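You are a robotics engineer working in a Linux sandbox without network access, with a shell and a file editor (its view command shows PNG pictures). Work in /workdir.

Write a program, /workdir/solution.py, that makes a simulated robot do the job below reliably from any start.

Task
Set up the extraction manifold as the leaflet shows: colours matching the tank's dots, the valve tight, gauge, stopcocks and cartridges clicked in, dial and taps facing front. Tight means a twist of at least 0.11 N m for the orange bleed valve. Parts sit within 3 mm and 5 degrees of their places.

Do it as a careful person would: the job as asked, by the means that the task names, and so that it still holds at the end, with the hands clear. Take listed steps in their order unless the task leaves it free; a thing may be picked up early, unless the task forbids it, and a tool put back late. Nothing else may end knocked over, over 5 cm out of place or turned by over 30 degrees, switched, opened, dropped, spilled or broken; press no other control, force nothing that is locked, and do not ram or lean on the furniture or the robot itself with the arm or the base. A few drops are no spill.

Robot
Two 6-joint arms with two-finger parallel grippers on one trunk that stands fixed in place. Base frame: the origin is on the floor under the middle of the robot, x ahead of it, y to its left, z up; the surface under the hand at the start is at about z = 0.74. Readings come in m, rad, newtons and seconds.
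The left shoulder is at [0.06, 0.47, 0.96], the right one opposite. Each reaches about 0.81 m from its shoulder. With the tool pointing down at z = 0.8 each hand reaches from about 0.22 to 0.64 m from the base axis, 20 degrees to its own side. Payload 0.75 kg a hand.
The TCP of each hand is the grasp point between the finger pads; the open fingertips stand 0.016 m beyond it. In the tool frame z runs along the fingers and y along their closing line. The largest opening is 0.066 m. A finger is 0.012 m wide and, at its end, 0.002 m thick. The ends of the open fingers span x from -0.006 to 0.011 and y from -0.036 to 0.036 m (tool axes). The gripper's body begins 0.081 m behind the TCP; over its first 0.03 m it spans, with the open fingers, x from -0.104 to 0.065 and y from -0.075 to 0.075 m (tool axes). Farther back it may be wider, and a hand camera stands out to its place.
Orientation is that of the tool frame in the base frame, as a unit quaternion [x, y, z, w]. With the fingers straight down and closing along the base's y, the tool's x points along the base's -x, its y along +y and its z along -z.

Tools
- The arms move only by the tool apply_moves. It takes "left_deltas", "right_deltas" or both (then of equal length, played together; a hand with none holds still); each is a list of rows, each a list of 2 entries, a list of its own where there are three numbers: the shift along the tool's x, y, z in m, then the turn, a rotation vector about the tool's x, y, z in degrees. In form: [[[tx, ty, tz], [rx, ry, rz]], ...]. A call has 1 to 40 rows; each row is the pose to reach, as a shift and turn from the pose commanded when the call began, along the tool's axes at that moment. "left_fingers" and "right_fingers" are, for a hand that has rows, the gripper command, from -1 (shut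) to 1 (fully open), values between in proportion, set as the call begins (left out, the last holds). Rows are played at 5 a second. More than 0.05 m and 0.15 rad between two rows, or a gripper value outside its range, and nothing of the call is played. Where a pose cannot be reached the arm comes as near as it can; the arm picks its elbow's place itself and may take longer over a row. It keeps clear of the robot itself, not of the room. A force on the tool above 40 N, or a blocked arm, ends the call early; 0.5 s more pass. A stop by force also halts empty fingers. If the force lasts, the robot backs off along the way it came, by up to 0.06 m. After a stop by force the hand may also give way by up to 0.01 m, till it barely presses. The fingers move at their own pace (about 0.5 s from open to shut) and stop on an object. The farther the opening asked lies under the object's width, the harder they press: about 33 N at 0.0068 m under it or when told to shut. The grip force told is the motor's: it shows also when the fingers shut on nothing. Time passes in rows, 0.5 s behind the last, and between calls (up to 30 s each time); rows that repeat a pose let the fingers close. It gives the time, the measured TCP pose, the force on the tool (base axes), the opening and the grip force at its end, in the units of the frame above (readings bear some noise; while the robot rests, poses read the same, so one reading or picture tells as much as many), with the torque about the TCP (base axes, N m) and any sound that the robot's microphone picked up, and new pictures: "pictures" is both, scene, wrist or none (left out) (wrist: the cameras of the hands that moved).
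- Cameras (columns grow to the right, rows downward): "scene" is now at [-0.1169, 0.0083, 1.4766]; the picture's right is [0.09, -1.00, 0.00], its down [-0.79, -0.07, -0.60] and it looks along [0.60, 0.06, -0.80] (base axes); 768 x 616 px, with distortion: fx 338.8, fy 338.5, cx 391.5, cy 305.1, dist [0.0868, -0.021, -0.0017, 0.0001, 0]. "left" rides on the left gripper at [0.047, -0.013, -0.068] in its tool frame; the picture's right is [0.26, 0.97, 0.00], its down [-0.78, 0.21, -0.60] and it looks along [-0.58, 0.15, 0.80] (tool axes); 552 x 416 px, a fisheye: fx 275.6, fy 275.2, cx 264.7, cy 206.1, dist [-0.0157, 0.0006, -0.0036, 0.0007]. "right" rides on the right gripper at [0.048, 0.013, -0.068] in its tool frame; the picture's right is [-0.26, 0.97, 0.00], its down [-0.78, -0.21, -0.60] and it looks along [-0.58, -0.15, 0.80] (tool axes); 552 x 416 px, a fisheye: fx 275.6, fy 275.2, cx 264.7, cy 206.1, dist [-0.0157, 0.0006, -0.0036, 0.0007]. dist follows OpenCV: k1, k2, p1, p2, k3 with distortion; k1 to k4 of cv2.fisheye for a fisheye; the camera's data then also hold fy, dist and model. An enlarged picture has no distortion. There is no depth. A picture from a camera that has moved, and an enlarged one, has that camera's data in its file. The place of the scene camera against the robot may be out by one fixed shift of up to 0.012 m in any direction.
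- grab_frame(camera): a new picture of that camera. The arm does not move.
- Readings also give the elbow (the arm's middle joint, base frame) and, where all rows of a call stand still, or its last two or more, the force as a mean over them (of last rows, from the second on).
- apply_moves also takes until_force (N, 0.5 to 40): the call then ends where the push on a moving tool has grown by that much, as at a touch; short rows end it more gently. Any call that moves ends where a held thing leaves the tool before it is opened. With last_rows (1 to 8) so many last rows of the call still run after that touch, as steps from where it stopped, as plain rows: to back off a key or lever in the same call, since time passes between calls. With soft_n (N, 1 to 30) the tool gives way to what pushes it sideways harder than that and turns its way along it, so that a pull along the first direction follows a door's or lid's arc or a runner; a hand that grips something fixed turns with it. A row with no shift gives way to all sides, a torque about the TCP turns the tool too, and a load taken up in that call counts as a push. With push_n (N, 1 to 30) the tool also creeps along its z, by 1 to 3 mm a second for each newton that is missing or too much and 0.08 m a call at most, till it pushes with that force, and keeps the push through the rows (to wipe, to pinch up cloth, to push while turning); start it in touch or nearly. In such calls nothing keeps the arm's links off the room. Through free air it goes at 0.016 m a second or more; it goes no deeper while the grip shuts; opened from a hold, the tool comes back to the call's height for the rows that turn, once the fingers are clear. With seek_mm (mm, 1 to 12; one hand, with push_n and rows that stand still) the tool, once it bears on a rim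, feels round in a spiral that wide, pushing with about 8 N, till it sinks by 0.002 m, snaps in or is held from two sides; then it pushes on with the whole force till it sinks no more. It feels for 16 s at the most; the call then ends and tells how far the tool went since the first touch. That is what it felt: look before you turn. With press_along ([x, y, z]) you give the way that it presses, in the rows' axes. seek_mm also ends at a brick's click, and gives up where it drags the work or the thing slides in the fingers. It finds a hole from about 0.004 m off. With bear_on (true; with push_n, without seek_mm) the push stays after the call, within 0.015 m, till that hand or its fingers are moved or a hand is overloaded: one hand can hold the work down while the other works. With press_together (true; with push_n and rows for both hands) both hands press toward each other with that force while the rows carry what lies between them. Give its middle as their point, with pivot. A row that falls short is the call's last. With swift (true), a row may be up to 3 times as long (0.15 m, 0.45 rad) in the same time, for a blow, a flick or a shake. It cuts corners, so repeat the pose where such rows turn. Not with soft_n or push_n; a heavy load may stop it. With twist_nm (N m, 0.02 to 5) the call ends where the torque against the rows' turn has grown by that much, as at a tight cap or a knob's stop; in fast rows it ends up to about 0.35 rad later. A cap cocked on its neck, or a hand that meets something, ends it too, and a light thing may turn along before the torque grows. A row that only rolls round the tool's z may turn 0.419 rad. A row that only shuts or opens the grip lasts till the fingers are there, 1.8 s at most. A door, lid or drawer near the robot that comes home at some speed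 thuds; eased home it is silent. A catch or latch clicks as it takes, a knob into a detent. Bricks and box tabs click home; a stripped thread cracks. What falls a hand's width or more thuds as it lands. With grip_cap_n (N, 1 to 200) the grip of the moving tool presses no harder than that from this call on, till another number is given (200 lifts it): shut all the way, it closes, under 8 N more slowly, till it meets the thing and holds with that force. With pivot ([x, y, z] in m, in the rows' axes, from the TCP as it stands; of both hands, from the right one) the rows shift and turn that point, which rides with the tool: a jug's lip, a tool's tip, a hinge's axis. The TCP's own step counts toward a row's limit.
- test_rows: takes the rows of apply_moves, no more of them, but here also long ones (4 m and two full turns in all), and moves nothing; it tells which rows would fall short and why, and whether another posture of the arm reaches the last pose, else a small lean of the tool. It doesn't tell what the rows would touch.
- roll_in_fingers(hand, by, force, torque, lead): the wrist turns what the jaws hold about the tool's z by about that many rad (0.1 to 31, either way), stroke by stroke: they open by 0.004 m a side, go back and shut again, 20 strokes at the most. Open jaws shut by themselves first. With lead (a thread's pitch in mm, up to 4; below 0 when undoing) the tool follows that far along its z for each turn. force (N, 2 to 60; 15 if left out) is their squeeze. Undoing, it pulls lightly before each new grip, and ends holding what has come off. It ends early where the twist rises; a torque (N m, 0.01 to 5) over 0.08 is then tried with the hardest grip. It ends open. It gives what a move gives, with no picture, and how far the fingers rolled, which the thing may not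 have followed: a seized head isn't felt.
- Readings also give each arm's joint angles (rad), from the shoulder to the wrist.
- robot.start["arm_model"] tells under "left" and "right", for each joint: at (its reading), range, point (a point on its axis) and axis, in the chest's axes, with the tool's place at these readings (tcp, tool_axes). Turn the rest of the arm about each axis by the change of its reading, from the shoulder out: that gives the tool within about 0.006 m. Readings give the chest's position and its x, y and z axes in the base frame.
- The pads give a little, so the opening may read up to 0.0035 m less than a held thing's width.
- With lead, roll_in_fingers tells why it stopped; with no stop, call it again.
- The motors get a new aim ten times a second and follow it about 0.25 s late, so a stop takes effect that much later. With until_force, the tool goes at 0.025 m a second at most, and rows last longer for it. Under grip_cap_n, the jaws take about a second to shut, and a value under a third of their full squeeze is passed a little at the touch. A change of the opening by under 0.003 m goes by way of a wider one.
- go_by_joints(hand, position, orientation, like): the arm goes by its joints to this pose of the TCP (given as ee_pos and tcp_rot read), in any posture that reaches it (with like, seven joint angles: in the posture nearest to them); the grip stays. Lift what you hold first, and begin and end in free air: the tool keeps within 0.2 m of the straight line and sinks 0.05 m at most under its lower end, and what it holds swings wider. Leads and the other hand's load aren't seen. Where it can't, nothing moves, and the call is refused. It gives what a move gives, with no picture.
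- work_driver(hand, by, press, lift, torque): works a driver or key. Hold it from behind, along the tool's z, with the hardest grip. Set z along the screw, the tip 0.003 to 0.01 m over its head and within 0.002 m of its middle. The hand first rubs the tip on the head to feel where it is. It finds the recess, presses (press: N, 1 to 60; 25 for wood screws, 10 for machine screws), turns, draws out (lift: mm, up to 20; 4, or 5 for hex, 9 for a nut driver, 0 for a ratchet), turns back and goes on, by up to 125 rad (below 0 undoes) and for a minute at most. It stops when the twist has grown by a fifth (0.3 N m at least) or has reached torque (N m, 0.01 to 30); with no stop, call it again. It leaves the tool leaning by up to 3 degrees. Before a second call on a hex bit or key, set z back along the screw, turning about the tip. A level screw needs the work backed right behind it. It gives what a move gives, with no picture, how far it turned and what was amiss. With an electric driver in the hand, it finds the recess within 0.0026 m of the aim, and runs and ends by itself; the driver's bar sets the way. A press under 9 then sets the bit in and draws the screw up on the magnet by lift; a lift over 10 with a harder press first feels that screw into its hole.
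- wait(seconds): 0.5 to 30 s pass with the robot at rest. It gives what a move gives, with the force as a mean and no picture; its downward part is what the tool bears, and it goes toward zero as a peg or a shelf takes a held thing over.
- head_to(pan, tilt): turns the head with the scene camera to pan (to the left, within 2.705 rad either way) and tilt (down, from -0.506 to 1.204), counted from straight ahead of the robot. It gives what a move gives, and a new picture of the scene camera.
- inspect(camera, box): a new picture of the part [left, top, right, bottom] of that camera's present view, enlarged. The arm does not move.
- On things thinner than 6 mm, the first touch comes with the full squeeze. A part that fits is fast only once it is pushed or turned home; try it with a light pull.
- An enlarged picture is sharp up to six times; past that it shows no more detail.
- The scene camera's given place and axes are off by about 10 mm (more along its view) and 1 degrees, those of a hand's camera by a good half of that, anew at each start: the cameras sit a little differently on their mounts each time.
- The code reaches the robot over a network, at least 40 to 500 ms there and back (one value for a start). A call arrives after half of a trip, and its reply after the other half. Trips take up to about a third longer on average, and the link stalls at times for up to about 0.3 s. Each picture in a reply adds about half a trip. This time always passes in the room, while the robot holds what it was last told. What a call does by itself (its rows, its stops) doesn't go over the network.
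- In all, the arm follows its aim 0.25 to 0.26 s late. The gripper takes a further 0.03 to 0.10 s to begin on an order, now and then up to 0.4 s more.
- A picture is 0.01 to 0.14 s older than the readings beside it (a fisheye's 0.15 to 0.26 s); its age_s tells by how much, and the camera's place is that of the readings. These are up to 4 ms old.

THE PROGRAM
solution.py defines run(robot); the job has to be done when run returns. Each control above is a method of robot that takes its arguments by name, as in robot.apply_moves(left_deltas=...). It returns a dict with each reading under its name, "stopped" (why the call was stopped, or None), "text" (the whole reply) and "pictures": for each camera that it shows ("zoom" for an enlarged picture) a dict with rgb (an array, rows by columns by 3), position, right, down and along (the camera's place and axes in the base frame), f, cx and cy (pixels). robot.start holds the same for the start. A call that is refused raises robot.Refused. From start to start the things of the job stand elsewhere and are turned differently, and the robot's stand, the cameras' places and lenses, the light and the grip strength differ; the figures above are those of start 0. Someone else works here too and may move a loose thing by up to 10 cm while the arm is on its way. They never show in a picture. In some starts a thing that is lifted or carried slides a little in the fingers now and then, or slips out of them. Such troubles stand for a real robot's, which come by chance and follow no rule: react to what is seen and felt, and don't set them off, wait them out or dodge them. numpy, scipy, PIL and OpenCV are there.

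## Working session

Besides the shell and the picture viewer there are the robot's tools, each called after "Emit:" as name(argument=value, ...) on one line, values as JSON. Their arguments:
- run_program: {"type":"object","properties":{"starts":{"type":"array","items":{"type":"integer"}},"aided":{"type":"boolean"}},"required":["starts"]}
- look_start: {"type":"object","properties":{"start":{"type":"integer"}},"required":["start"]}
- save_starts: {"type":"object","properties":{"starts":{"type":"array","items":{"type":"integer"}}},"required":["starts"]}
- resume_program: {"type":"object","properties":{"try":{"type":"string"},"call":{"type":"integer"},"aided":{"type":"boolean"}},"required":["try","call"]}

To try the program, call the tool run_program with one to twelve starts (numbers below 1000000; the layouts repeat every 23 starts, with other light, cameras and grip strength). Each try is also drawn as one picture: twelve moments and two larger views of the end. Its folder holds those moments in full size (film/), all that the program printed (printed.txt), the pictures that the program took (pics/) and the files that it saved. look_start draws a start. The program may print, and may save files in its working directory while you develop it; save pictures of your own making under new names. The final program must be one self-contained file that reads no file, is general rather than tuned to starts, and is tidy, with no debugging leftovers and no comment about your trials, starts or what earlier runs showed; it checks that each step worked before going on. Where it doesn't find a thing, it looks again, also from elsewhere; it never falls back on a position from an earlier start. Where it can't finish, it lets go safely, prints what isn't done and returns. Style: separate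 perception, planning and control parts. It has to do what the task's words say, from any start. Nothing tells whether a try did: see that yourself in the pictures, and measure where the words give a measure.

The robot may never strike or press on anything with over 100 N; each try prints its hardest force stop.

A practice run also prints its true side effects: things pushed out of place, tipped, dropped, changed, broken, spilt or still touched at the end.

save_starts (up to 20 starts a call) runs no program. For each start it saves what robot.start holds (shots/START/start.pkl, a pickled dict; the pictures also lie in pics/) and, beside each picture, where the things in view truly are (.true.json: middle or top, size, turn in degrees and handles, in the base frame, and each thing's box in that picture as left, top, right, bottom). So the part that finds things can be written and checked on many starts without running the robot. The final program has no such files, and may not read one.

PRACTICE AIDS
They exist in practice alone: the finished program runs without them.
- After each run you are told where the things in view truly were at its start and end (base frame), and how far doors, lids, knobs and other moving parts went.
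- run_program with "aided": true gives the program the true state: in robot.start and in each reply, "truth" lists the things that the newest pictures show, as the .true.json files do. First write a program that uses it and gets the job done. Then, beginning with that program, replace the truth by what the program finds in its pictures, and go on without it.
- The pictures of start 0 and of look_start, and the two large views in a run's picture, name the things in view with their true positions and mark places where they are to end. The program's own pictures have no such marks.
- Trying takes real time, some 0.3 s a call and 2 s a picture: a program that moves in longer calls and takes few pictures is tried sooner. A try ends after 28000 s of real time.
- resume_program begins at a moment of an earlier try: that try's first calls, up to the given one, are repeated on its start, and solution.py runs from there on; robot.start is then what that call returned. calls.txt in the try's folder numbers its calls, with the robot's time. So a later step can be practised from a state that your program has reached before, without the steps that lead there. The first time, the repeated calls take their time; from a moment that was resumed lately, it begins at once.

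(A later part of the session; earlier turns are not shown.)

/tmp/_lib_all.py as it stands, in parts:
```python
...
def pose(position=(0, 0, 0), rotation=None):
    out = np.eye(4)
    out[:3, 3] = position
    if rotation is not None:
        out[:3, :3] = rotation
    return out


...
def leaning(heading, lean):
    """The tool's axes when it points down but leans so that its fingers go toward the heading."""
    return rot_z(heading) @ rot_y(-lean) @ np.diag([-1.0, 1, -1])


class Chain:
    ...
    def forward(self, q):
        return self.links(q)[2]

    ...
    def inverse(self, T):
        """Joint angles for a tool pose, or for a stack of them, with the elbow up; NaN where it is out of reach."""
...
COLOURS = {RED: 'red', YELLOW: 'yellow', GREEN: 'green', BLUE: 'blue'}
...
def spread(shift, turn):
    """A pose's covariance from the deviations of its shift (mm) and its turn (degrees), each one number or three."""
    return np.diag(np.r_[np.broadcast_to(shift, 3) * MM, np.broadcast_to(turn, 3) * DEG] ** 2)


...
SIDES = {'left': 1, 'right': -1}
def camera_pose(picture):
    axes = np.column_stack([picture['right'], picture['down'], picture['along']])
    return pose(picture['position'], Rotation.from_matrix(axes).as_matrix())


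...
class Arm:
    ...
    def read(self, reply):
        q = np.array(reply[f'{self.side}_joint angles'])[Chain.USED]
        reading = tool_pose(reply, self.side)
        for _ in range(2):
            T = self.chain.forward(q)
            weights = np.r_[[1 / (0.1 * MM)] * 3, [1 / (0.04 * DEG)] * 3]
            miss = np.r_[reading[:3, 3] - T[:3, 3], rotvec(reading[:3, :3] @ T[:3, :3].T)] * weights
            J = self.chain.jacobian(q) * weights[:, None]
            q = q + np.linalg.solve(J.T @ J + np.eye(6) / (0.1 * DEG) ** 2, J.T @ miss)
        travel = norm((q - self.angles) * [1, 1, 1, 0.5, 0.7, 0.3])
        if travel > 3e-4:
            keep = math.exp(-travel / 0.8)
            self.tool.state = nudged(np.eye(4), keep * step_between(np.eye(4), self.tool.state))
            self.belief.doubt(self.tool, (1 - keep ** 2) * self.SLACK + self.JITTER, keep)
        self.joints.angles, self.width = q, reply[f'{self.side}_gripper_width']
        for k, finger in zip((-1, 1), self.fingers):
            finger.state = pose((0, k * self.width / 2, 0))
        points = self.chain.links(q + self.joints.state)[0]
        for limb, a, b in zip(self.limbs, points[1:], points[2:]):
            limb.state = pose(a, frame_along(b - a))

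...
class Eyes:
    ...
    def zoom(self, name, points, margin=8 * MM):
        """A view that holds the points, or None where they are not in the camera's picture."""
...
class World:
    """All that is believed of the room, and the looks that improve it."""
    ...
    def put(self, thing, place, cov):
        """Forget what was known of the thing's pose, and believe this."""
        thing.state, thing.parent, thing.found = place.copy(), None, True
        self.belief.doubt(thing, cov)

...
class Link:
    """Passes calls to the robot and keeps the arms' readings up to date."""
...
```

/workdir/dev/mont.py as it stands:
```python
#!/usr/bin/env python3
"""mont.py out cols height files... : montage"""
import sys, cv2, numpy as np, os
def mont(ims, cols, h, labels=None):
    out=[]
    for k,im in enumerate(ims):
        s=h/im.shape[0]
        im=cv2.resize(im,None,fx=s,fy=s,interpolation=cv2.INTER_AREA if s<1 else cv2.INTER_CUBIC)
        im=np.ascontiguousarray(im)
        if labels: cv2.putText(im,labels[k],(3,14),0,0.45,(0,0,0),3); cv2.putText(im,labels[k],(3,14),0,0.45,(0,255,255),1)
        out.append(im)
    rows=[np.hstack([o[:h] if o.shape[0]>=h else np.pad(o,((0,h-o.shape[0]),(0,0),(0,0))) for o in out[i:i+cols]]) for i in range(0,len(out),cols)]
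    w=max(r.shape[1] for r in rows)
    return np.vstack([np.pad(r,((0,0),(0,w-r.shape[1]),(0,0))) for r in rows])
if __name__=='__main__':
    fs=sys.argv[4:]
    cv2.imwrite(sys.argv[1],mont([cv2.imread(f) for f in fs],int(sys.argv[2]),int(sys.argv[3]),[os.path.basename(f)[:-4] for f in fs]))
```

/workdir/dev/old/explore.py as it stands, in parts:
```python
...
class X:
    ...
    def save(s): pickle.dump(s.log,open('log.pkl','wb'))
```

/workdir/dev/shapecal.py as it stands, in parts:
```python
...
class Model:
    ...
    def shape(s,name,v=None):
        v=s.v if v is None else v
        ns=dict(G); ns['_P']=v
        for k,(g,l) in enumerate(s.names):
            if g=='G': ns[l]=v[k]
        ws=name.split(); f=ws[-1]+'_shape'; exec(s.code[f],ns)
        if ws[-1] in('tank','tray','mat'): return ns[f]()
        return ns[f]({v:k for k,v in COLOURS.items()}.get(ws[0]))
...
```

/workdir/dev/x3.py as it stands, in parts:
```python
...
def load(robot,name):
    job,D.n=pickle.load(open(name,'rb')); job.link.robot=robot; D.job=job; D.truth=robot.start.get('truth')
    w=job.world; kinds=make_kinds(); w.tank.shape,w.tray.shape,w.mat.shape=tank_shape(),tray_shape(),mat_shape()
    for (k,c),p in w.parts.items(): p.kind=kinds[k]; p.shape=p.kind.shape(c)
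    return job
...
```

```bash
cd /workdir; cat dev/x3.py dev/lib.py dev/lg dev/truth.py solution.py; ls runs | tail -20; ls dev/old
```

```text
"""Development harness: logging, overlays, truth-based survey, state dumps."""
exec(open('/workdir/dev/lib.py').read())
import re,traceback
def log(*a):
    with open('log.txt','a') as f: print(*a,file=f)
class D: n=0; truth=None; shots=0; reply=None; tag=''; views=[]; job=None; t=0; dumps=True
_call=Link.call
def call(s,name,**kw):
    try: r=_call(s,name,**kw)
    finally: D.n+=1
    D.reply=r; D.t=r.get('t',D.t)
    if r.get('truth'): D.truth=r['truth']
    extra=[l for l in r['text'].split('\n') if re.search('heard|went since|stopped|short|amiss|rolled',l)]
    if extra: log('   call',D.n,name,extra)
    return r
Link.call=call
def truth_pose(t,part):
    R=rot_z((t['yaw']+90)*DEG)@rot_y(-t['tilt']*DEG*(t['tilt']>20)); return pose(np.array(t['centre'])-R@part.shape.middle,R)
def part_of(w,name):
    ws=name.split(); col={v:k for k,v in COLOURS.items()}.get(ws[0]); return w.parts.get((ws[-1],col))
def err(part):
    for t in D.truth or []:
        if part_of(D.job.world,t['name']) is part:
            return 'err %s tilt %s/%.0f'%(((apply(part.world,part.shape.middle)-t['centre'])/MM).round(1),t['tilt'],angle_between(part.world[:3,2],EZ)/DEG)
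    return ''
_study=World.study
def study(s,targets,cameras,*a,**k):
    t0=time.process_time(); before=targets[0].local.copy(); f=_study(s,targets,cameras,*a,**k)
    for v,tg in f.sightings:
        cv2.imwrite('v%03d_%s.jpg'%(D.shots,targets[0].name.replace(' ','_')),draw(v,tg,s.scenery(),f)); D.shots+=1
        if D.keep_views: pickle.dump(dict(truth=D.truth,scene=v.camera is s.camera,image=(v.image*255).round().astype(np.uint8),f=v.f,centre=v.centre,cam=v.camera.world,things={t.name:t.world for t in s.things()},targets=[getattr(t,'name',None) for t in tg],body={h:[b.world for b in a.body] for h,a in s.arms.items()}),open('view%03d.pkl'%(D.shots-1),'wb'))
    log('  study v%d'%(D.shots-len(f.sightings)),'+'.join(c[0] for c in cameras),*[t.name+' '+','.join('%.2f/%d'%f.support(t,v) for v,_ in f.sightings) for t in targets[:3]],*['f %.2f'%np.mean([f.support(t)[0] for t in s.arms[c].fingers]) for c in cameras if c!='scene'],'sur %.1f'%f.surprise(),'moved',d6(step_between(before,targets[0].local)).round(1),err(targets[0]) if isinstance(targets[0],Part) else '','%.1fs'%(time.process_time()-t0))
    return f
D.keep_views=True
_sf=World.study_fingers
def sf(s,side):
    a=s.arms[side]; b=a.camera.local.copy(); f=_sf(s,side); v=f.sightings[0][0]
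    cv2.imwrite('v%03d_fingers.jpg'%D.shots,draw(v,a.fingers,a.fingers,f)); D.shots+=1
    log('  fingers v%d'%(D.shots-1),side,'w %.1f'%(a.width/MM),*['%.2f/%d'%f.support(t) for t in a.fingers],'sur %.1f'%f.surprise(),d6(step_between(b,a.camera.local)).round(1)); return f
World.study_fingers=sf
World.study=study
_leg=Planner.leg
def leg(s,part,*a,**k):
    t0=time.process_time(); l=_leg(s,part,*a,**k)
    if l is None: log('PLAN',part.name,'none'); return l
    R=l.grasp[:3,:3]; tl=lambda T:'%.0f@%.0f'%(angle_between(T[:3,2],-EZ)/DEG,math.atan2(T[1,1],T[0,1])/DEG-90)
    log('PLAN call',D.n,'t %.0f'%D.t,part.name,l.side,'final' if l.final else 'to %s'%l.target[:3,3].round(3),'h %.0f'%(apply(l.grasp,FINGERTIP-EZ*Kind.DEPTH)[2]/MM),'lean %.0f'%(math.atan2(-R[2,0],-R[2,2])/DEG),'pick',tl(part.world@l.grasp),'put',tl(l.target@l.grasp),'gap %.1f'%((l.taking.opening-l.width)/2/MM),'%.1fs'%(time.process_time()-t0))
    return l
Planner.leg=leg
_lower=Job.lower
def lower(s,hand,tool_at,*a):
    n=D.n; h=_lower(s,hand,tool_at,*a); log('  lower %.1f calls %d'%(h/MM,D.n-n),'off',((hand.arm.tool.world-tool_at(0))[:3,3]/MM).round(1)); return h
Job.lower=lower
_bring=Job.bring
def bring(s,part,leg,*a):
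    n=D.n; f=_bring(s,part,leg,*a); a=s.hands[leg.side].arm
    log('  hover',d6(step_between(f(0)@part.local,part.world)).round(1),'inhand',d6(step_between(inv(leg.grasp),part.local)).round(1),'w %.1f'%(a.width/MM),'calls',D.n-n); return f
Job.bring=bring
def truth_survey(s):
    w=s.world; s.link.call('grab_frame',camera='scene')
    for t in D.truth:
        p=part_of(w,t['name']); w.put(p,truth_pose(t,p),spread((1.5,1.5,.5),(1,1,1.5)) if t['tilt']==0 else spread(3,(5,5,25) if t['tilt']>20 else 6))
    tubes=[w.parts['tube',c] for c in COLOURS]; R=tubes[0].world[:3,:3]; o=np.mean([t.world[:3,3] for t in tubes],0)-R@[TUBE_ROW*MM,0,0]; o[2]=0.75
    w.put(w.tray,pose(o,R),spread((2,2,.2),(.1,.1,1))); w.put(w.tank,pose([o[0]+0.0415,o[1]+0.33,TABLE_TOP]),spread((3,3,.2),(.1,.1,1))); w.back.found=True
    w.table_front=o[0]-0.21; w.put(w.mat,pose([o[0]+0.004,o[1]+0.68,0.75]),spread(1,1))
    small=[p for p in w.parts.values() if not p.kind.bulky and p.world[2,2]>0.9]
    for tg in ([w.tray]+small,[w.tank],[w.parts['rack',None]],[w.parts['lid',None]]): w.study(tg,['scene']).keep()
def dump(job,name):
    robot=job.link.robot; job.link.robot=None
    try: pickle.dump((job,D.n),open(name,'wb'))
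    finally: job.link.robot=robot
    log('DUMP',name,'call',D.n)
def load(robot,name):
    job,D.n=pickle.load(open(name,'rb')); job.link.robot=robot; D.job=job; D.truth=robot.start.get('truth')
    w=job.world; kinds=make_kinds(); w.tank.shape,w.tray.shape,w.mat.shape=tank_shape(),tray_shape(),mat_shape()
    for (k,c),p in w.parts.items(): p.kind=kinds[k]; p.shape=p.kind.shape(c)
    return job
def say(tag,h):
    r=D.reply; log(tag,'F',r.get(h+'_ft_force'),'w',r.get(h+'_gripper_width'),'g',r.get(h+'_grasp_force'),'tq',r.get(h+'_wrist_torque'))
import glob,os,sys,pickle,time,json
_src=''.join(open(f).read() for f in sorted(glob.glob('/workdir/dev/src/*.py')))
open('/tmp/_lib_all.py','w').write(_src)
exec(compile(_src,'/tmp/_lib_all.py','exec'))
sys.path.insert(0,'/workdir/dev')
from mont import mont
np.set_printoptions(suppress=True,linewidth=170,precision=4)
def campose(p): return pose(p['position'],Rotation.from_matrix(np.array([p['right'],p['down'],p['along']]).T).as_matrix())
def rpose(r,s): return pose(r[s+'_ee_pos'],Rotation.from_quat(r[s+'_tcp_rot']).as_matrix())
def d6(v): return np.r_[v[:3]/MM,v[3:]/DEG].round(2)
def draw(view,targets,things,fit=None,s=1,spacing=5):
    im=np.ascontiguousarray((view.image[:,:,::-1]*255).astype(np.uint8))
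    if s!=1: im=cv2.resize(im,None,fx=s,fy=s,interpolation=cv2.INTER_CUBIC)
    e=None
    if fit is not None:
        for x in fit.edges:
            if x.view is view: e=x
    if e is None: e=Edges(view,targets,things,spacing); ok=np.ones(len(e),bool)
    else: ok=e.matched
    px=e.pixels
    if len(e): 
        for k,t in enumerate(e.targets):
            m=e.owner==k; px[m]=view.project(apply(t.world,e.own[m]))
    for p,o in zip(px,ok):
        cv2.circle(im,tuple((((p+0.5)*s-0.5)*16).round().astype(int)),18,(255,0,255) if o else (255,255,0),-1,cv2.LINE_AA,4)
    return im
#!/bin/bash
# compact log: lg RUN [from-line]
for d in /workdir/runs/$1*; do echo "== $d"; tail -n +${2:-1} $d/log.txt | sed -e 's/\[ */[/g; s/  */ /g; s/apply_moves//; s/the commanded pose is now the measured one//; s/the [a-z]* tool went since the first touch/went/; s/stopped in row [0-9]* ([a-z]* hand): it sank and bears again, or is held from two sides/sank/' | grep -v '^ File\|^ *[~^]*$' | cut -c1-200; done
import json,glob
def truth_of(k):
    T={}
    for f in glob.glob(f'/workdir/shots/{k}/pics/*.true.json'):
        for t in json.load(open(f))['things']: T[t['name']]=t
    return T
import sys; sys.path.insert(0,'/workdir/dev')
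from x3 import *
def run(robot):
    j=Job(robot); k=int(os.getcwd().split('start')[-1])
    for side,hand in j.hands.items(): hand.stroke(hand.arm.angles); j.park(side)
    r=robot.head_to(pan=0.0,tilt=0.88); whole=r['pictures']['scene']; truth={t['name']:t for t in r['truth']}; tiles=[]
    for y in (170,260,350):
        for x in range(70,600,116):
            r=robot.inspect(camera='scene',box=[x,y,x+128,y+103]); p=r['pictures']['zoom']; p['rgb']=cv2.imencode('.jpg',p['rgb'],[1,96])[1]; tiles.append(p)
            truth.update({t['name']:t for t in r.get('truth') or []})
    pickle.dump(dict(start=robot.start,whole=whole,tiles=tiles,truth=truth,reply={k:v for k,v in D.reply.items() if k!='pictures'}),open('/workdir/mosaics/%d.pkl'%k,'wb'))
    for side in SIDES: robot.wait(seconds=.5)
014_start5
015_start0
016_start0
017_start1
018_start1
019_start1
020_start1
020_start6
021_start6
022_start6
023_start6
024_start6
025_start6
026_start6
027_start0
027_start2
027_start3
027_start4
027_start5
027_start7
P.json
a_geom_old.py
ba.py
cal1.py
cal2.py
cal3.pkl
cal3.py
cal4.py
d_fit_old.py
dill_like.py
explore.py
fing1.py
fing2.py
fric.py
fric2.py
fric3.py
fric4.py
fric5.py
fric6.py
fric7.py
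models.py
s0_cal.pkl
s0_g_done.pkl
s0_gauge.pkl
x2.py
```

```bash
cd /workdir; cat > /tmp/a.py <<'E'
exec(open('/workdir/dev/lib.py').read())
m=pickle.load(open('mosaics/2.pkl','rb'))
print(m.keys()); print({k:(v if k!='rgb' else v.shape) for k,v in m['whole'].items()})
t=m['tiles'][0]; print({k:(v if k!='rgb' else v.shape) for k,v in t.items()}); print(cv2.imdecode(t['rgb'],1).shape)
t=m['tiles'][7]; print({k:(v if k!='rgb' else v.shape) for k,v in t.items()})
for k,v in m['truth'].items(): print(k,v['centre'],v['yaw'],v['tilt'],v['size'])
ims=[]
for k in (0,2,3,4,5,7):
    m=pickle.load(open('mosaics/%d.pkl'%k,'rb')); cv2.imwrite('/tmp/w%d.png'%k,m['whole']['rgb'][130:500,30:740,::-1])
E
python /tmp/a.py; python dev/mont.py /tmp/m.png 2 370 /tmp/w0.png /tmp/w2.png /tmp/w3.png /tmp/w4.png /tmp/w5.png /tmp/w7.png
```

```text
dict_keys(['start', 'whole', 'tiles', 'truth', 'reply'])
{'position': array([-0.1131,  0.0001,  1.4808]), 'right': array([ 0.0016, -1.    ,  0.    ]), 'down': array([-0.7699, -0.0013, -0.6381]), 'along': array([ 0.6381,  0.001 , -0.7699]), 'f': 391.2, 'cx': 391.5, 'cy': 305.1, 'fy': 390.7, 'dist': array([ 0.0868, -0.021 , -0.0017,  0.0001,  0.    ]), 'model': 'radial', 'age_s': 0.024, 'rgb': (616, 768, 3)}
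{'position': array([-0.1131,  0.0001,  1.4808]), 'right': array([ 0.0016, -1.    ,  0.    ]), 'down': array([-0.77  , -0.0012, -0.6381]), 'along': array([ 0.6381,  0.001 , -0.77  ]), 'f': 2379.3, 'cx': 1890.8, 'cy': 798.7, 'age_s': 0.036, 'rgb': (98624,)}
(614, 768, 3)
{'position': array([-0.1131,  0.0001,  1.4808]), 'right': array([ 0.0016, -1.    ,  0.    ]), 'down': array([-0.77  , -0.0012, -0.6381]), 'along': array([ 0.6381,  0.001 , -0.77  ]), 'f': 2333.9, 'cx': 534.8, 'cy': 268.9, 'age_s': 0.046, 'rgb': (126271,)}
white tube rack [0.373, 0.383, 0.794] -55.0 0 [0.212, 0.082, 0.088]
cream manifold lid [0.599, 0.511, 0.772] 180.0 0 [0.236, 0.106, 0.045]
red collection tube [0.583, -0.247, 0.787] -90.0 0 [0.016, 0.016, 0.075]
yellow collection tube [0.583, -0.139, 0.787] -90.0 0 [0.016, 0.016, 0.075]
green collection tube [0.583, -0.301, 0.787] -90.0 0 [0.016, 0.016, 0.075]
blue collection tube [0.583, -0.193, 0.787] -90.0 0 [0.016, 0.016, 0.075]
red stopcock [0.404, -0.193, 0.766] -90.0 0 [0.012, 0.022, 0.031]
red extraction cartridge [0.533, -0.32, 0.786] -137.0 0 [0.021, 0.021, 0.072]
yellow stopcock [0.404, -0.301, 0.766] -90.0 0 [0.012, 0.022, 0.031]
yellow extraction cartridge [0.523, -0.247, 0.786] -90.0 0 [0.021, 0.021, 0.072]
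green stopcock [0.404, -0.139, 0.766] -90.0 0 [0.012, 0.022, 0.031]
green extraction cartridge [0.523, -0.193, 0.786] -90.0 0 [0.021, 0.021, 0.072]
blue stopcock [0.404, -0.247, 0.766] -90.0 0 [0.012, 0.022, 0.031]
blue extraction cartridge [0.523, -0.139, 0.786] -90.0 0 [0.021, 0.021, 0.072]
vacuum gauge [0.501, -0.441, 0.757] 126.0 63 [0.042, 0.02, 0.06]
orange bleed valve [0.461, -0.19, 0.76] -152.0 58 [0.026, 0.026, 0.03]
```

View /tmp/m.png

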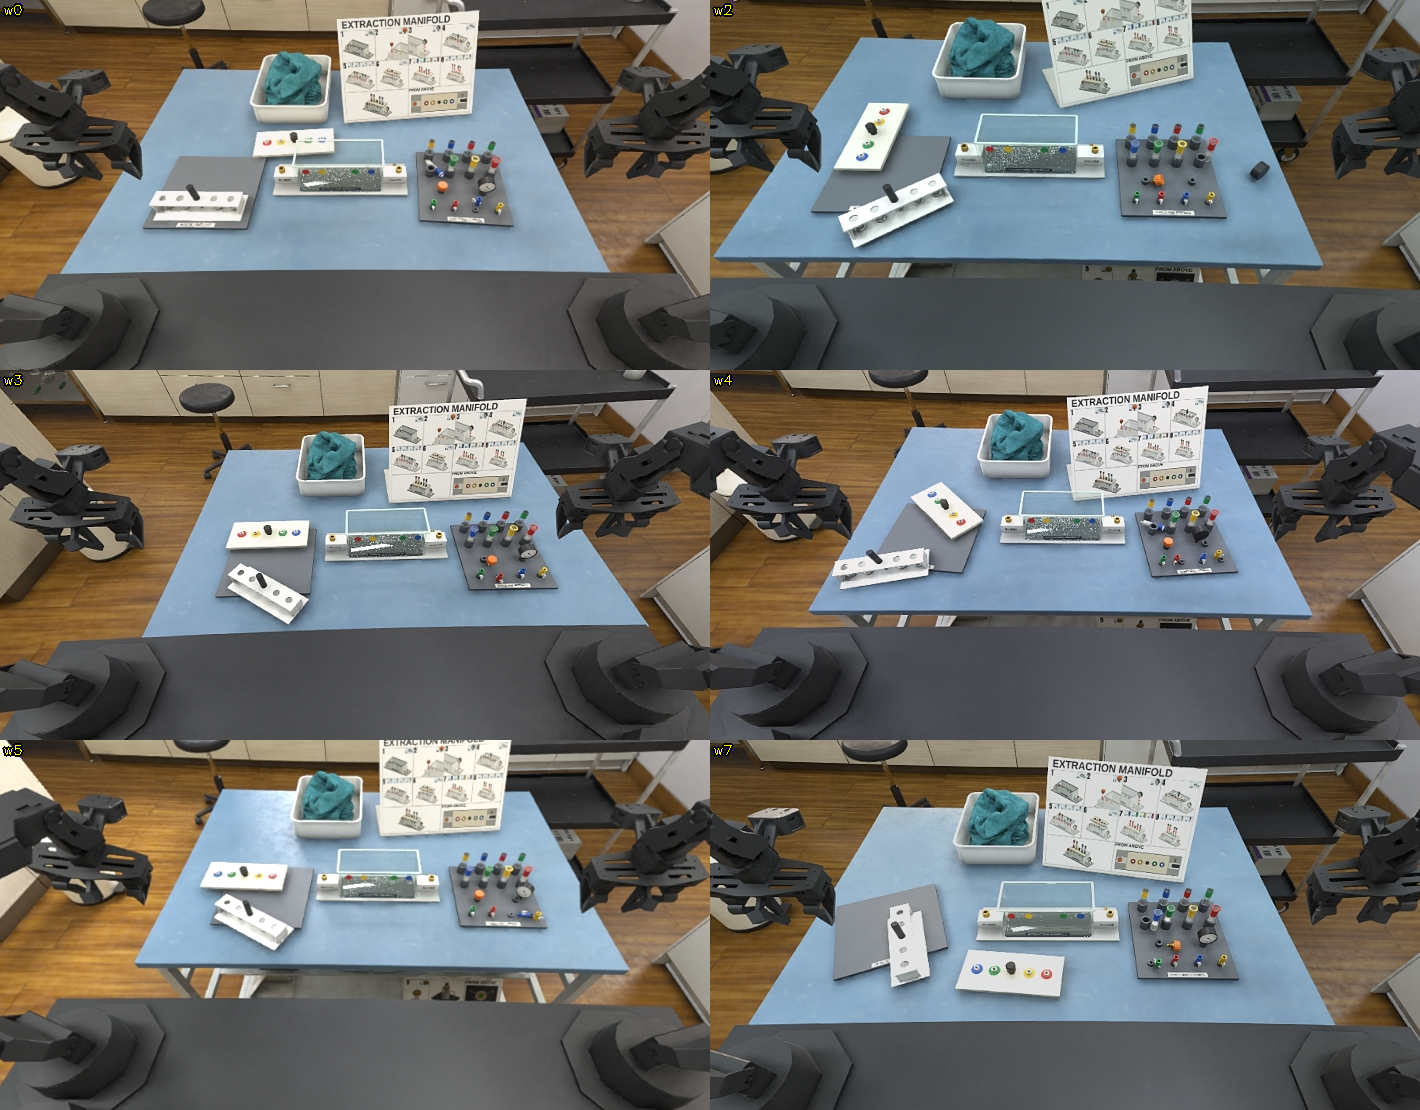

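Emit:
run_program(starts=[24,29,31,32,33,34], aided=true)

```text
start 24: the program ran to its end; ended at 18 s after 22 calls; force stops 0; side effects: none; picture: runs/028_start24/film.png
truly, at the start (base frame, m): white tube rack middle [0.417, 0.304, 0.794], turned 88.0 degrees; cream manifold lid middle [0.644, 0.28, 0.769], turned -91.0 degrees; red collection tube middle [0.583, -0.447, 0.787], turned -90.0 degrees; yellow collection tube middle [0.583, -0.339, 0.787], turned -90.0 degrees; green collection tube middle [0.583, -0.501, 0.787], turned -90.0 degrees; blue collection tube middle [0.583, -0.393, 0.787], turned -90.0 degrees; red stopcock middle [0.398, -0.408, 0.765], turned -76.0 degrees; red extraction cartridge middle [0.523, -0.501, 0.786], turned -90.0 degrees; yellow stopcock middle [0.394, -0.497, 0.765], turned 140.0 degrees; yellow extraction cartridge middle [0.523, -0.447, 0.786], turned -90.0 degrees; green stopcock middle [0.404, -0.339, 0.766], turned -90.0 degrees; green extraction cartridge middle [0.523, -0.393, 0.786], turned -90.0 degrees; blue stopcock middle [0.394, -0.453, 0.765], turned 33.0 degrees; blue extraction cartridge middle [0.523, -0.339, 0.786], turned -90.0 degrees; vacuum gauge middle [0.464, -0.474, 0.78], turned -90.0 degrees; orange bleed valve middle [0.464, -0.366, 0.765], turned -90.0 degrees
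truly, at the end (base frame, m): white tube rack middle [0.417, 0.304, 0.794], turned 88.0 degrees; cream manifold lid middle [0.644, 0.28, 0.769], turned -91.0 degrees; red collection tube middle [0.583, -0.447, 0.787], turned -90.0 degrees; yellow collection tube middle [0.583, -0.339, 0.787], turned -90.0 degrees; green collection tube middle [0.583, -0.501, 0.787], turned -90.0 degrees; blue collection tube middle [0.583, -0.393, 0.787], turned -90.0 degrees; red stopcock middle [0.398, -0.408, 0.765], turned -76.0 degrees; red extraction cartridge middle [0.523, -0.501, 0.786], turned -90.0 degrees; yellow stopcock middle [0.394, -0.497, 0.765], turned 140.0 degrees; yellow extraction cartridge middle [0.523, -0.447, 0.786], turned -90.0 degrees; green stopcock middle [0.404, -0.339, 0.766], turned -90.0 degrees; green extraction cartridge middle [0.523, -0.393, 0.786], turned -90.0 degrees; blue stopcock middle [0.394, -0.453, 0.765], turned 33.0 degrees; blue extraction cartridge middle [0.523, -0.339, 0.786], turned -90.0 degrees; vacuum gauge middle [0.464, -0.474, 0.78], turned -90.0 degrees; orange bleed valve middle [0.464, -0.366, 0.765], turned -90.0 degrees

start 29: the program ran to its end; ended at 13 s after 22 calls; force stops 0; side effects: none; picture: runs/028_start29/film.png
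truly, at the start (base frame, m): white tube rack middle [0.3, 0.316, 0.793], turned 97.0 degrees; cream manifold lid middle [0.54, 0.455, 0.772], turned 68.0 degrees; red collection tube middle [0.532, -0.299, 0.787], turned -91.0 degrees; yellow collection tube middle [0.535, -0.191, 0.787], turned -91.0 degrees; green collection tube middle [0.531, -0.353, 0.787], turned -91.0 degrees; blue collection tube middle [0.534, -0.245, 0.787], turned -91.0 degrees; red stopcock middle [0.355, -0.24, 0.766], turned -91.0 degrees; red extraction cartridge middle [0.471, -0.351, 0.786], turned -91.0 degrees; yellow stopcock middle [0.352, -0.348, 0.766], turned -91.0 degrees; yellow extraction cartridge middle [0.473, -0.297, 0.786], turned -91.0 degrees; green stopcock middle [0.356, -0.186, 0.766], turned -91.0 degrees; green extraction cartridge middle [0.474, -0.243, 0.786], turned -91.0 degrees; blue stopcock middle [0.352, -0.314, 0.765], turned -20.0 degrees; blue extraction cartridge middle [0.475, -0.189, 0.786], turned -91.0 degrees; vacuum gauge middle [0.413, -0.323, 0.78], turned -91.0 degrees; orange bleed valve middle [0.416, -0.215, 0.765], turned -91.0 degrees
truly, at the end (base frame, m): white tube rack middle [0.3, 0.316, 0.793], turned 97.0 degrees; cream manifold lid middle [0.54, 0.455, 0.772], turned 68.0 degrees; red collection tube middle [0.532, -0.299, 0.787], turned -91.0 degrees; yellow collection tube middle [0.535, -0.191, 0.787], turned -91.0 degrees; green collection tube middle [0.531, -0.353, 0.787], turned -91.0 degrees; blue collection tube middle [0.534, -0.245, 0.787], turned -91.0 degrees; red stopcock middle [0.355, -0.24, 0.766], turned -91.0 degrees; red extraction cartridge middle [0.471, -0.351, 0.786], turned -91.0 degrees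; yellow stopcock middle [0.352, -0.348, 0.766], turned -91.0 degrees; yellow extraction cartridge middle [0.473, -0.297, 0.786], turned -91.0 degrees; green stopcock middle [0.356, -0.186, 0.766], turned -91.0 degrees; green extraction cartridge middle [0.474, -0.243, 0.786], turned -91.0 degrees; blue stopcock middle [0.352, -0.314, 0.765], turned -20.0 degrees; blue extraction cartridge middle [0.475, -0.189, 0.786], turned -91.0 degrees; vacuum gauge middle [0.413, -0.323, 0.78], turned -91.0 degrees; orange bleed valve middle [0.416, -0.215, 0.765], turned -91.0 degrees

start 31: the program ran to its end; ended at 13 s after 22 calls; force stops 0; side effects: none; picture: runs/028_start31/film.png
truly, at the start (base frame, m): white tube rack middle [0.41, 0.167, 0.794], turned 92.0 degrees; cream manifold lid middle [0.63, 0.276, 0.771], turned 174.0 degrees; red collection tube middle [0.581, -0.413, 0.787], turned -91.0 degrees; yellow collection tube middle [0.581, -0.305, 0.787], turned -91.0 degrees; green collection tube middle [0.58, -0.467, 0.787], turned -91.0 degrees; blue collection tube middle [0.581, -0.359, 0.787], turned -91.0 degrees; red stopcock middle [0.428, -0.381, 0.755], turned 63.0 degrees; red extraction cartridge middle [0.52, -0.466, 0.786], turned -91.0 degrees; yellow stopcock middle [0.417, -0.471, 0.765], turned -24.0 degrees; yellow extraction cartridge middle [0.521, -0.412, 0.786], turned -91.0 degrees; green stopcock middle [0.403, -0.303, 0.766], turned -91.0 degrees; green extraction cartridge middle [0.521, -0.358, 0.786], turned -91.0 degrees; blue stopcock middle [0.402, -0.411, 0.766], turned -91.0 degrees; blue extraction cartridge middle [0.521, -0.304, 0.786], turned -91.0 degrees; vacuum gauge middle [0.461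, -0.438, 0.78], turned -91.0 degrees; orange bleed valve middle [0.462, -0.33, 0.765], turned -91.0 degrees
truly, at the end (base frame, m): white tube rack middle [0.41, 0.167, 0.794], turned 92.0 degrees; cream manifold lid middle [0.63, 0.276, 0.771], turned 174.0 degrees; red collection tube middle [0.581, -0.413, 0.787], turned -91.0 degrees; yellow collection tube middle [0.581, -0.305, 0.787], turned -91.0 degrees; green collection tube middle [0.58, -0.467, 0.787], turned -91.0 degrees; blue collection tube middle [0.581, -0.359, 0.787], turned -91.0 degrees; red stopcock middle [0.428, -0.381, 0.755], turned 63.0 degrees; red extraction cartridge middle [0.52, -0.466, 0.786], turned -91.0 degrees; yellow stopcock middle [0.417, -0.471, 0.765], turned -24.0 degrees; yellow extraction cartridge middle [0.521, -0.412, 0.786], turned -91.0 degrees; green stopcock middle [0.403, -0.303, 0.766], turned -91.0 degrees; green extraction cartridge middle [0.521, -0.358, 0.786], turned -91.0 degrees; blue stopcock middle [0.402, -0.411, 0.766], turned -91.0 degrees; blue extraction cartridge middle [0.521, -0.304, 0.786], turned -91.0 degrees; vacuum gauge middle [0.461, -0.438, 0.78], turned -91.0 degrees; orange bleed valve middle [0.462, -0.33, 0.765], turned -91.0 degrees

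start 32: the program ran to its end; ended at 15 s after 22 calls; force stops 0; side effects: none; picture: runs/028_start32/film.png
truly, at the start (base frame, m): white tube rack middle [0.355, 0.367, 0.792], turned 68.0 degrees; cream manifold lid middle [0.582, 0.443, 0.772], turned 6.0 degrees; red collection tube middle [0.583, -0.347, 0.787], turned -90.0 degrees; yellow collection tube middle [0.583, -0.239, 0.787], turned -90.0 degrees; green collection tube middle [0.583, -0.401, 0.787], turned -90.0 degrees; blue collection tube middle [0.583, -0.293, 0.787], turned -90.0 degrees; red stopcock middle [0.404, -0.293, 0.766], turned -90.0 degrees; red extraction cartridge middle [0.523, -0.401, 0.786], turned -90.0 degrees; yellow stopcock middle [0.404, -0.401, 0.766], turned -90.0 degrees; yellow extraction cartridge middle [0.538, -0.362, 0.786], turned -73.0 degrees; green stopcock middle [0.378, -0.25, 0.755], turned -79.0 degrees; green extraction cartridge middle [0.523, -0.293, 0.786], turned -90.0 degrees; blue stopcock middle [0.393, -0.34, 0.765], turned 139.0 degrees; blue extraction cartridge middle [0.523, -0.239, 0.786], turned -90.0 degrees; vacuum gauge middle [0.464, -0.374, 0.78], turned -90.0 degrees; orange bleed valve middle [0.464, -0.266, 0.765], turned -90.0 degrees
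truly, at the end (base frame, m): white tube rack middle [0.355, 0.367, 0.792], turned 68.0 degrees; cream manifold lid middle [0.582, 0.443, 0.772], turned 6.0 degrees; red collection tube middle [0.583, -0.347, 0.787], turned -90.0 degrees; yellow collection tube middle [0.583, -0.239, 0.787], turned -90.0 degrees; green collection tube middle [0.583, -0.401, 0.787], turned -90.0 degrees; blue collection tube middle [0.583, -0.293, 0.787], turned -90.0 degrees; red stopcock middle [0.404, -0.293, 0.766], turned -90.0 degrees; red extraction cartridge middle [0.523, -0.401, 0.786], turned -90.0 degrees; yellow stopcock middle [0.404, -0.401, 0.766], turned -90.0 degrees; yellow extraction cartridge middle [0.538, -0.362, 0.786], turned -73.0 degrees; green stopcock middle [0.378, -0.25, 0.755], turned -79.0 degrees; green extraction cartridge middle [0.523, -0.293, 0.786], turned -90.0 degrees; blue stopcock middle [0.393, -0.34, 0.765], turned 139.0 degrees; blue extraction cartridge middle [0.523, -0.239, 0.786], turned -90.0 degrees; vacuum gauge middle [0.464, -0.374, 0.78], turned -90.0 degrees; orange bleed valve middle [0.464, -0.266, 0.765], turned -90.0 degrees

start 33: the program ran to its end; ended at 14 s after 22 calls; force stops 0; side effects: none; picture: runs/028_start33/film.png
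truly, at the start (base frame, m): white tube rack middle [0.526, 0.393, 0.794], turned 175.0 degrees; cream manifold lid middle [0.633, 0.242, 0.771], turned 176.0 degrees; red collection tube middle [0.583, -0.397, 0.787], turned -90.0 degrees; yellow collection tube middle [0.583, -0.289, 0.787], turned -90.0 degrees; green collection tube middle [0.583, -0.451, 0.787], turned -90.0 degrees; blue collection tube middle [0.583, -0.343, 0.787], turned -90.0 degrees; red stopcock middle [0.384, -0.328, 0.765], turned -70.0 degrees; red extraction cartridge middle [0.523, -0.451, 0.786], turned -90.0 degrees; yellow stopcock middle [0.404, -0.451, 0.766], turned -90.0 degrees; yellow extraction cartridge middle [0.523, -0.397, 0.786], turned -90.0 degrees; green stopcock middle [0.404, -0.289, 0.766], turned -90.0 degrees; green extraction cartridge middle [0.523, -0.343, 0.786], turned -90.0 degrees; blue stopcock middle [0.404, -0.397, 0.766], turned -90.0 degrees; blue extraction cartridge middle [0.523, -0.289, 0.786], turned -90.0 degrees; vacuum gauge middle [0.464, -0.424, 0.78], turned -90.0 degrees; orange bleed valve middle [0.464, -0.316, 0.765], turned -90.0 degrees
truly, at the end (base frame, m): white tube rack middle [0.526, 0.393, 0.794], turned 175.0 degrees; cream manifold lid middle [0.633, 0.242, 0.771], turned 176.0 degrees; red collection tube middle [0.583, -0.397, 0.787], turned -90.0 degrees; yellow collection tube middle [0.583, -0.289, 0.787], turned -90.0 degrees; green collection tube middle [0.583, -0.451, 0.787], turned -90.0 degrees; blue collection tube middle [0.583, -0.343, 0.787], turned -90.0 degrees; red stopcock middle [0.384, -0.328, 0.765], turned -70.0 degrees; red extraction cartridge middle [0.523, -0.451, 0.786], turned -90.0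 degrees; yellow stopcock middle [0.404, -0.451, 0.766], turned -90.0 degrees; yellow extraction cartridge middle [0.523, -0.397, 0.786], turned -90.0 degrees; green stopcock middle [0.404, -0.289, 0.766], turned -90.0 degrees; green extraction cartridge middle [0.523, -0.343, 0.786], turned -90.0 degrees; blue stopcock middle [0.404, -0.397, 0.766], turned -90.0 degrees; blue extraction cartridge middle [0.523, -0.289, 0.786], turned -90.0 degrees; vacuum gauge middle [0.464, -0.424, 0.78], turned -90.0 degrees; orange bleed valve middle [0.464, -0.316, 0.765], turned -90.0 degrees

start 34: the program ran to its end; ended at 24 s after 22 calls; force stops 0; side effects: none; picture: runs/028_start34/film.png
truly, at the start (base frame, m): white tube rack middle [0.422, 0.288, 0.794], turned -116.0 degrees; cream manifold lid middle [0.682, 0.266, 0.77], turned -68.0 degrees; red collection tube middle [0.646, -0.449, 0.787], turned -90.0 degrees; yellow collection tube middle [0.645, -0.341, 0.787], turned -90.0 degrees; green collection tube middle [0.646, -0.503, 0.787], turned -90.0 degrees; blue collection tube middle [0.646, -0.395, 0.787], turned -90.0 degrees; red stopcock middle [0.467, -0.396, 0.766], turned -90.0 degrees; red extraction cartridge middle [0.586, -0.504, 0.786], turned -90.0 degrees; yellow stopcock middle [0.467, -0.504, 0.766], turned -90.0 degrees; yellow extraction cartridge middle [0.586, -0.45, 0.786], turned -90.0 degrees; green stopcock middle [0.466, -0.342, 0.766], turned -90.0 degrees; green extraction cartridge middle [0.586, -0.396, 0.786], turned -90.0 degrees; blue stopcock middle [0.467, -0.45, 0.766], turned -90.0 degrees; blue extraction cartridge middle [0.585, -0.342, 0.786], turned -90.0 degrees; vacuum gauge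 middle [0.527, -0.477, 0.78], turned -90.0 degrees; orange bleed valve middle [0.546, -0.378, 0.765], turned 95.0 degrees
truly, at the end (base frame, m): white tube rack middle [0.422, 0.288, 0.794], turned -116.0 degrees; cream manifold lid middle [0.682, 0.266, 0.77], turned -68.0 degrees; red collection tube middle [0.646, -0.449, 0.787], turned -90.0 degrees; yellow collection tube middle [0.645, -0.341, 0.787], turned -90.0 degrees; green collection tube middle [0.646, -0.503, 0.787], turned -90.0 degrees; blue collection tube middle [0.646, -0.395, 0.787], turned -90.0 degrees; red stopcock middle [0.467, -0.396, 0.766], turned -90.0 degrees; red extraction cartridge middle [0.586, -0.504, 0.786], turned -90.0 degrees; yellow stopcock middle [0.467, -0.504, 0.766], turned -90.0 degrees; yellow extraction cartridge middle [0.586, -0.45, 0.786], turned -90.0 degrees; green stopcock middle [0.466, -0.342, 0.766], turned -90.0 degrees; green extraction cartridge middle [0.586, -0.396, 0.786], turned -90.0 degrees; blue stopcock middle [0.467, -0.45, 0.766], turned -90.0 degrees; blue extraction cartridge middle [0.585, -0.342, 0.786], turned -90.0 degrees; vacuum gauge middle [0.527, -0.477, 0.78], turned -90.0 degrees; orange bleed valve middle [0.546, -0.378, 0.765], turned 95.0 degrees
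```

```bash
cd /workdir; cat > dev/fake.py <<'E'
"""Offline scene camera from mosaics."""
exec(open('/workdir/dev/lib.py').read())
KS=[0,24,2,3,4,5,29,7,31,32,33,34]
class FakeRobot:
    class Refused(Exception): pass
    def __init__(s,k):
        m=s.m=pickle.load(open('/workdir/mosaics/%d.pkl'%k,'rb')); s.start=m['start']; s.whole=m['whole']; s.truth=m['truth']; s.n=0
        w=s.whole; s.K=np.array([[w['f'],0,w['cx']-.5],[0,w['fy'],w['cy']-.5],[0,0,1]]); s.F=w['f']*6
        a,b=s.undist([[0,0],[768,616]]); lo=np.array([-1.05,-.62]); hi=np.array([1.05,.62]); s.c=-lo*s.F; size=((hi-lo)*s.F).astype(int)
        fn='/tmp/big%d.npy'%k
        if os.path.exists(fn): s.big=np.load(fn); return
        Kn=np.array([[s.F,0,s.c[0]],[0,s.F,s.c[1]],[0,0,1]])
        mx,my=cv2.initUndistortRectifyMap(s.K,w['dist'],None,Kn,tuple(size),cv2.CV_32FC1); big=cv2.remap(w['rgb'],mx,my,cv2.INTER_CUBIC)
        for t in m['tiles']:
            im=cv2.imdecode(t['rgb'],1); q=s.F/t['f']; A=np.array([[q,0,s.c[0]-q*(t['cx']-.5)],[0,q,s.c[1]-q*(t['cy']-.5)]])
            mask=np.zeros(im.shape[:2],np.uint8); mask[6:-6,6:-6]=1
            wi=cv2.warpAffine(im,A,tuple(size),flags=cv2.INTER_CUBIC); wm=cv2.warpAffine(mask,A,tuple(size),flags=cv2.INTER_NEAREST)>0; big[wm]=wi[wm]
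        s.big=big; np.save(fn,big)
    def undist(s,px): return cv2.undistortPoints(np.array(px,float).reshape(-1,1,2)-.5,s.K,s.whole['dist']).reshape(-1,2)
    def inspect(s,camera,box):
        s.n+=1; l,t,r,b=box; xm,ym=(l+r)/2,(t+b)/2
        p=s.undist([[l,ym],[r,ym],[xm,t],[xm,b]]); lo=np.array([p[0,0],p[2,1]]); hi=np.array([p[1,0],p[3,1]])
        f=min(768/(hi-lo)[0],616/(hi-lo)[1],s.F*1.02); size=((hi-lo)*f).round().astype(int); c=-lo*f
        q=f/s.F; src=s.big if q>.7 else cv2.GaussianBlur(s.big,(0,0),.35/q)
        im=cv2.warpAffine(src,np.array([[q,0,c[0]-.5-q*s.c[0]],[0,q,c[1]-.5-q*s.c[1]]]),tuple(size),flags=cv2.INTER_LINEAR)
        return dict(pictures=dict(zoom=dict({k:s.whole[k] for k in ('position','right','down','along')},rgb=im,f=f,cx=c[0],cy=c[1])))
def part_of(w,name):
    ws=name.split(); col={v:k for k,v in COLOURS.items()}.get(ws[0]); return w.parts.get((ws[-1],col))
def fake_world(k):
    r=FakeRobot(k); link=Link(r); w=World(link)
    for a in w.arms.values():
        a.joints.angles=a.chain.inverse(pose([0.27,0.42*SIDES[a.side],1.03],leaning(0,0.15))); T=a.chain.forward(a.angles)
        a.read({a.side+'_joint angles':np.insert(a.angles,2,0),a.side+'_ee_pos':T[:3,3],a.side+'_tcp_rot':Rotation.from_matrix(T[:3,:3]).as_quat(),a.side+'_gripper_width':.066})
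    w.put(w.camera,camera_pose(r.whole),spread((7,7,12),0.7))
    return r,w
E
cat > /tmp/a.py <<'E'
exec(open('/workdir/dev/fake.py').read())
fs=[]
for k in KS:
    r,w=fake_world(k); P=np.array([t['centre'] for n,t in r.truth.items() if 'rack' not in n and 'lid' not in n])
    v=w.eyes.zoom('scene',P,.035); fs.append('/tmp/t%d.png'%k); cv2.imwrite(fs[-1],v.image[:,:,::-1]*255); print(k,v.size,round(v.f),r.whole['f'])
E
python /tmp/a.py; cd /tmp; python /workdir/dev/mont.py /tmp/m.png 3 480 t0.png t24.png t2.png t3.png t4.png t5.png;  python /workdir/dev/mont.py /tmp/m2.png 3 480 t29.png t7.png t31.png t32.png t33.png t34.png
```

```text
0 [613 616] 2063 338.8
24 [603 616] 2070 339.9
2 [768 498] 1926 391.2
3 [598 612] 1832 299.4
4 [598 616] 2011 332.2
5 [601 616] 2044 336.5
29 [607 616] 1796 297.6
7 [630 616] 2151 356.6
31 [646 616] 2236 368.2
32 [655 616] 2296 390.8
33 [635 616] 2195 361.8
34 [660 613] 2367 386.7[ WARN:0@6.746] global loadsave.cpp:1063 imwrite_ Unsupported depth image for selected encoder is fallbacked to CV_8U.
```

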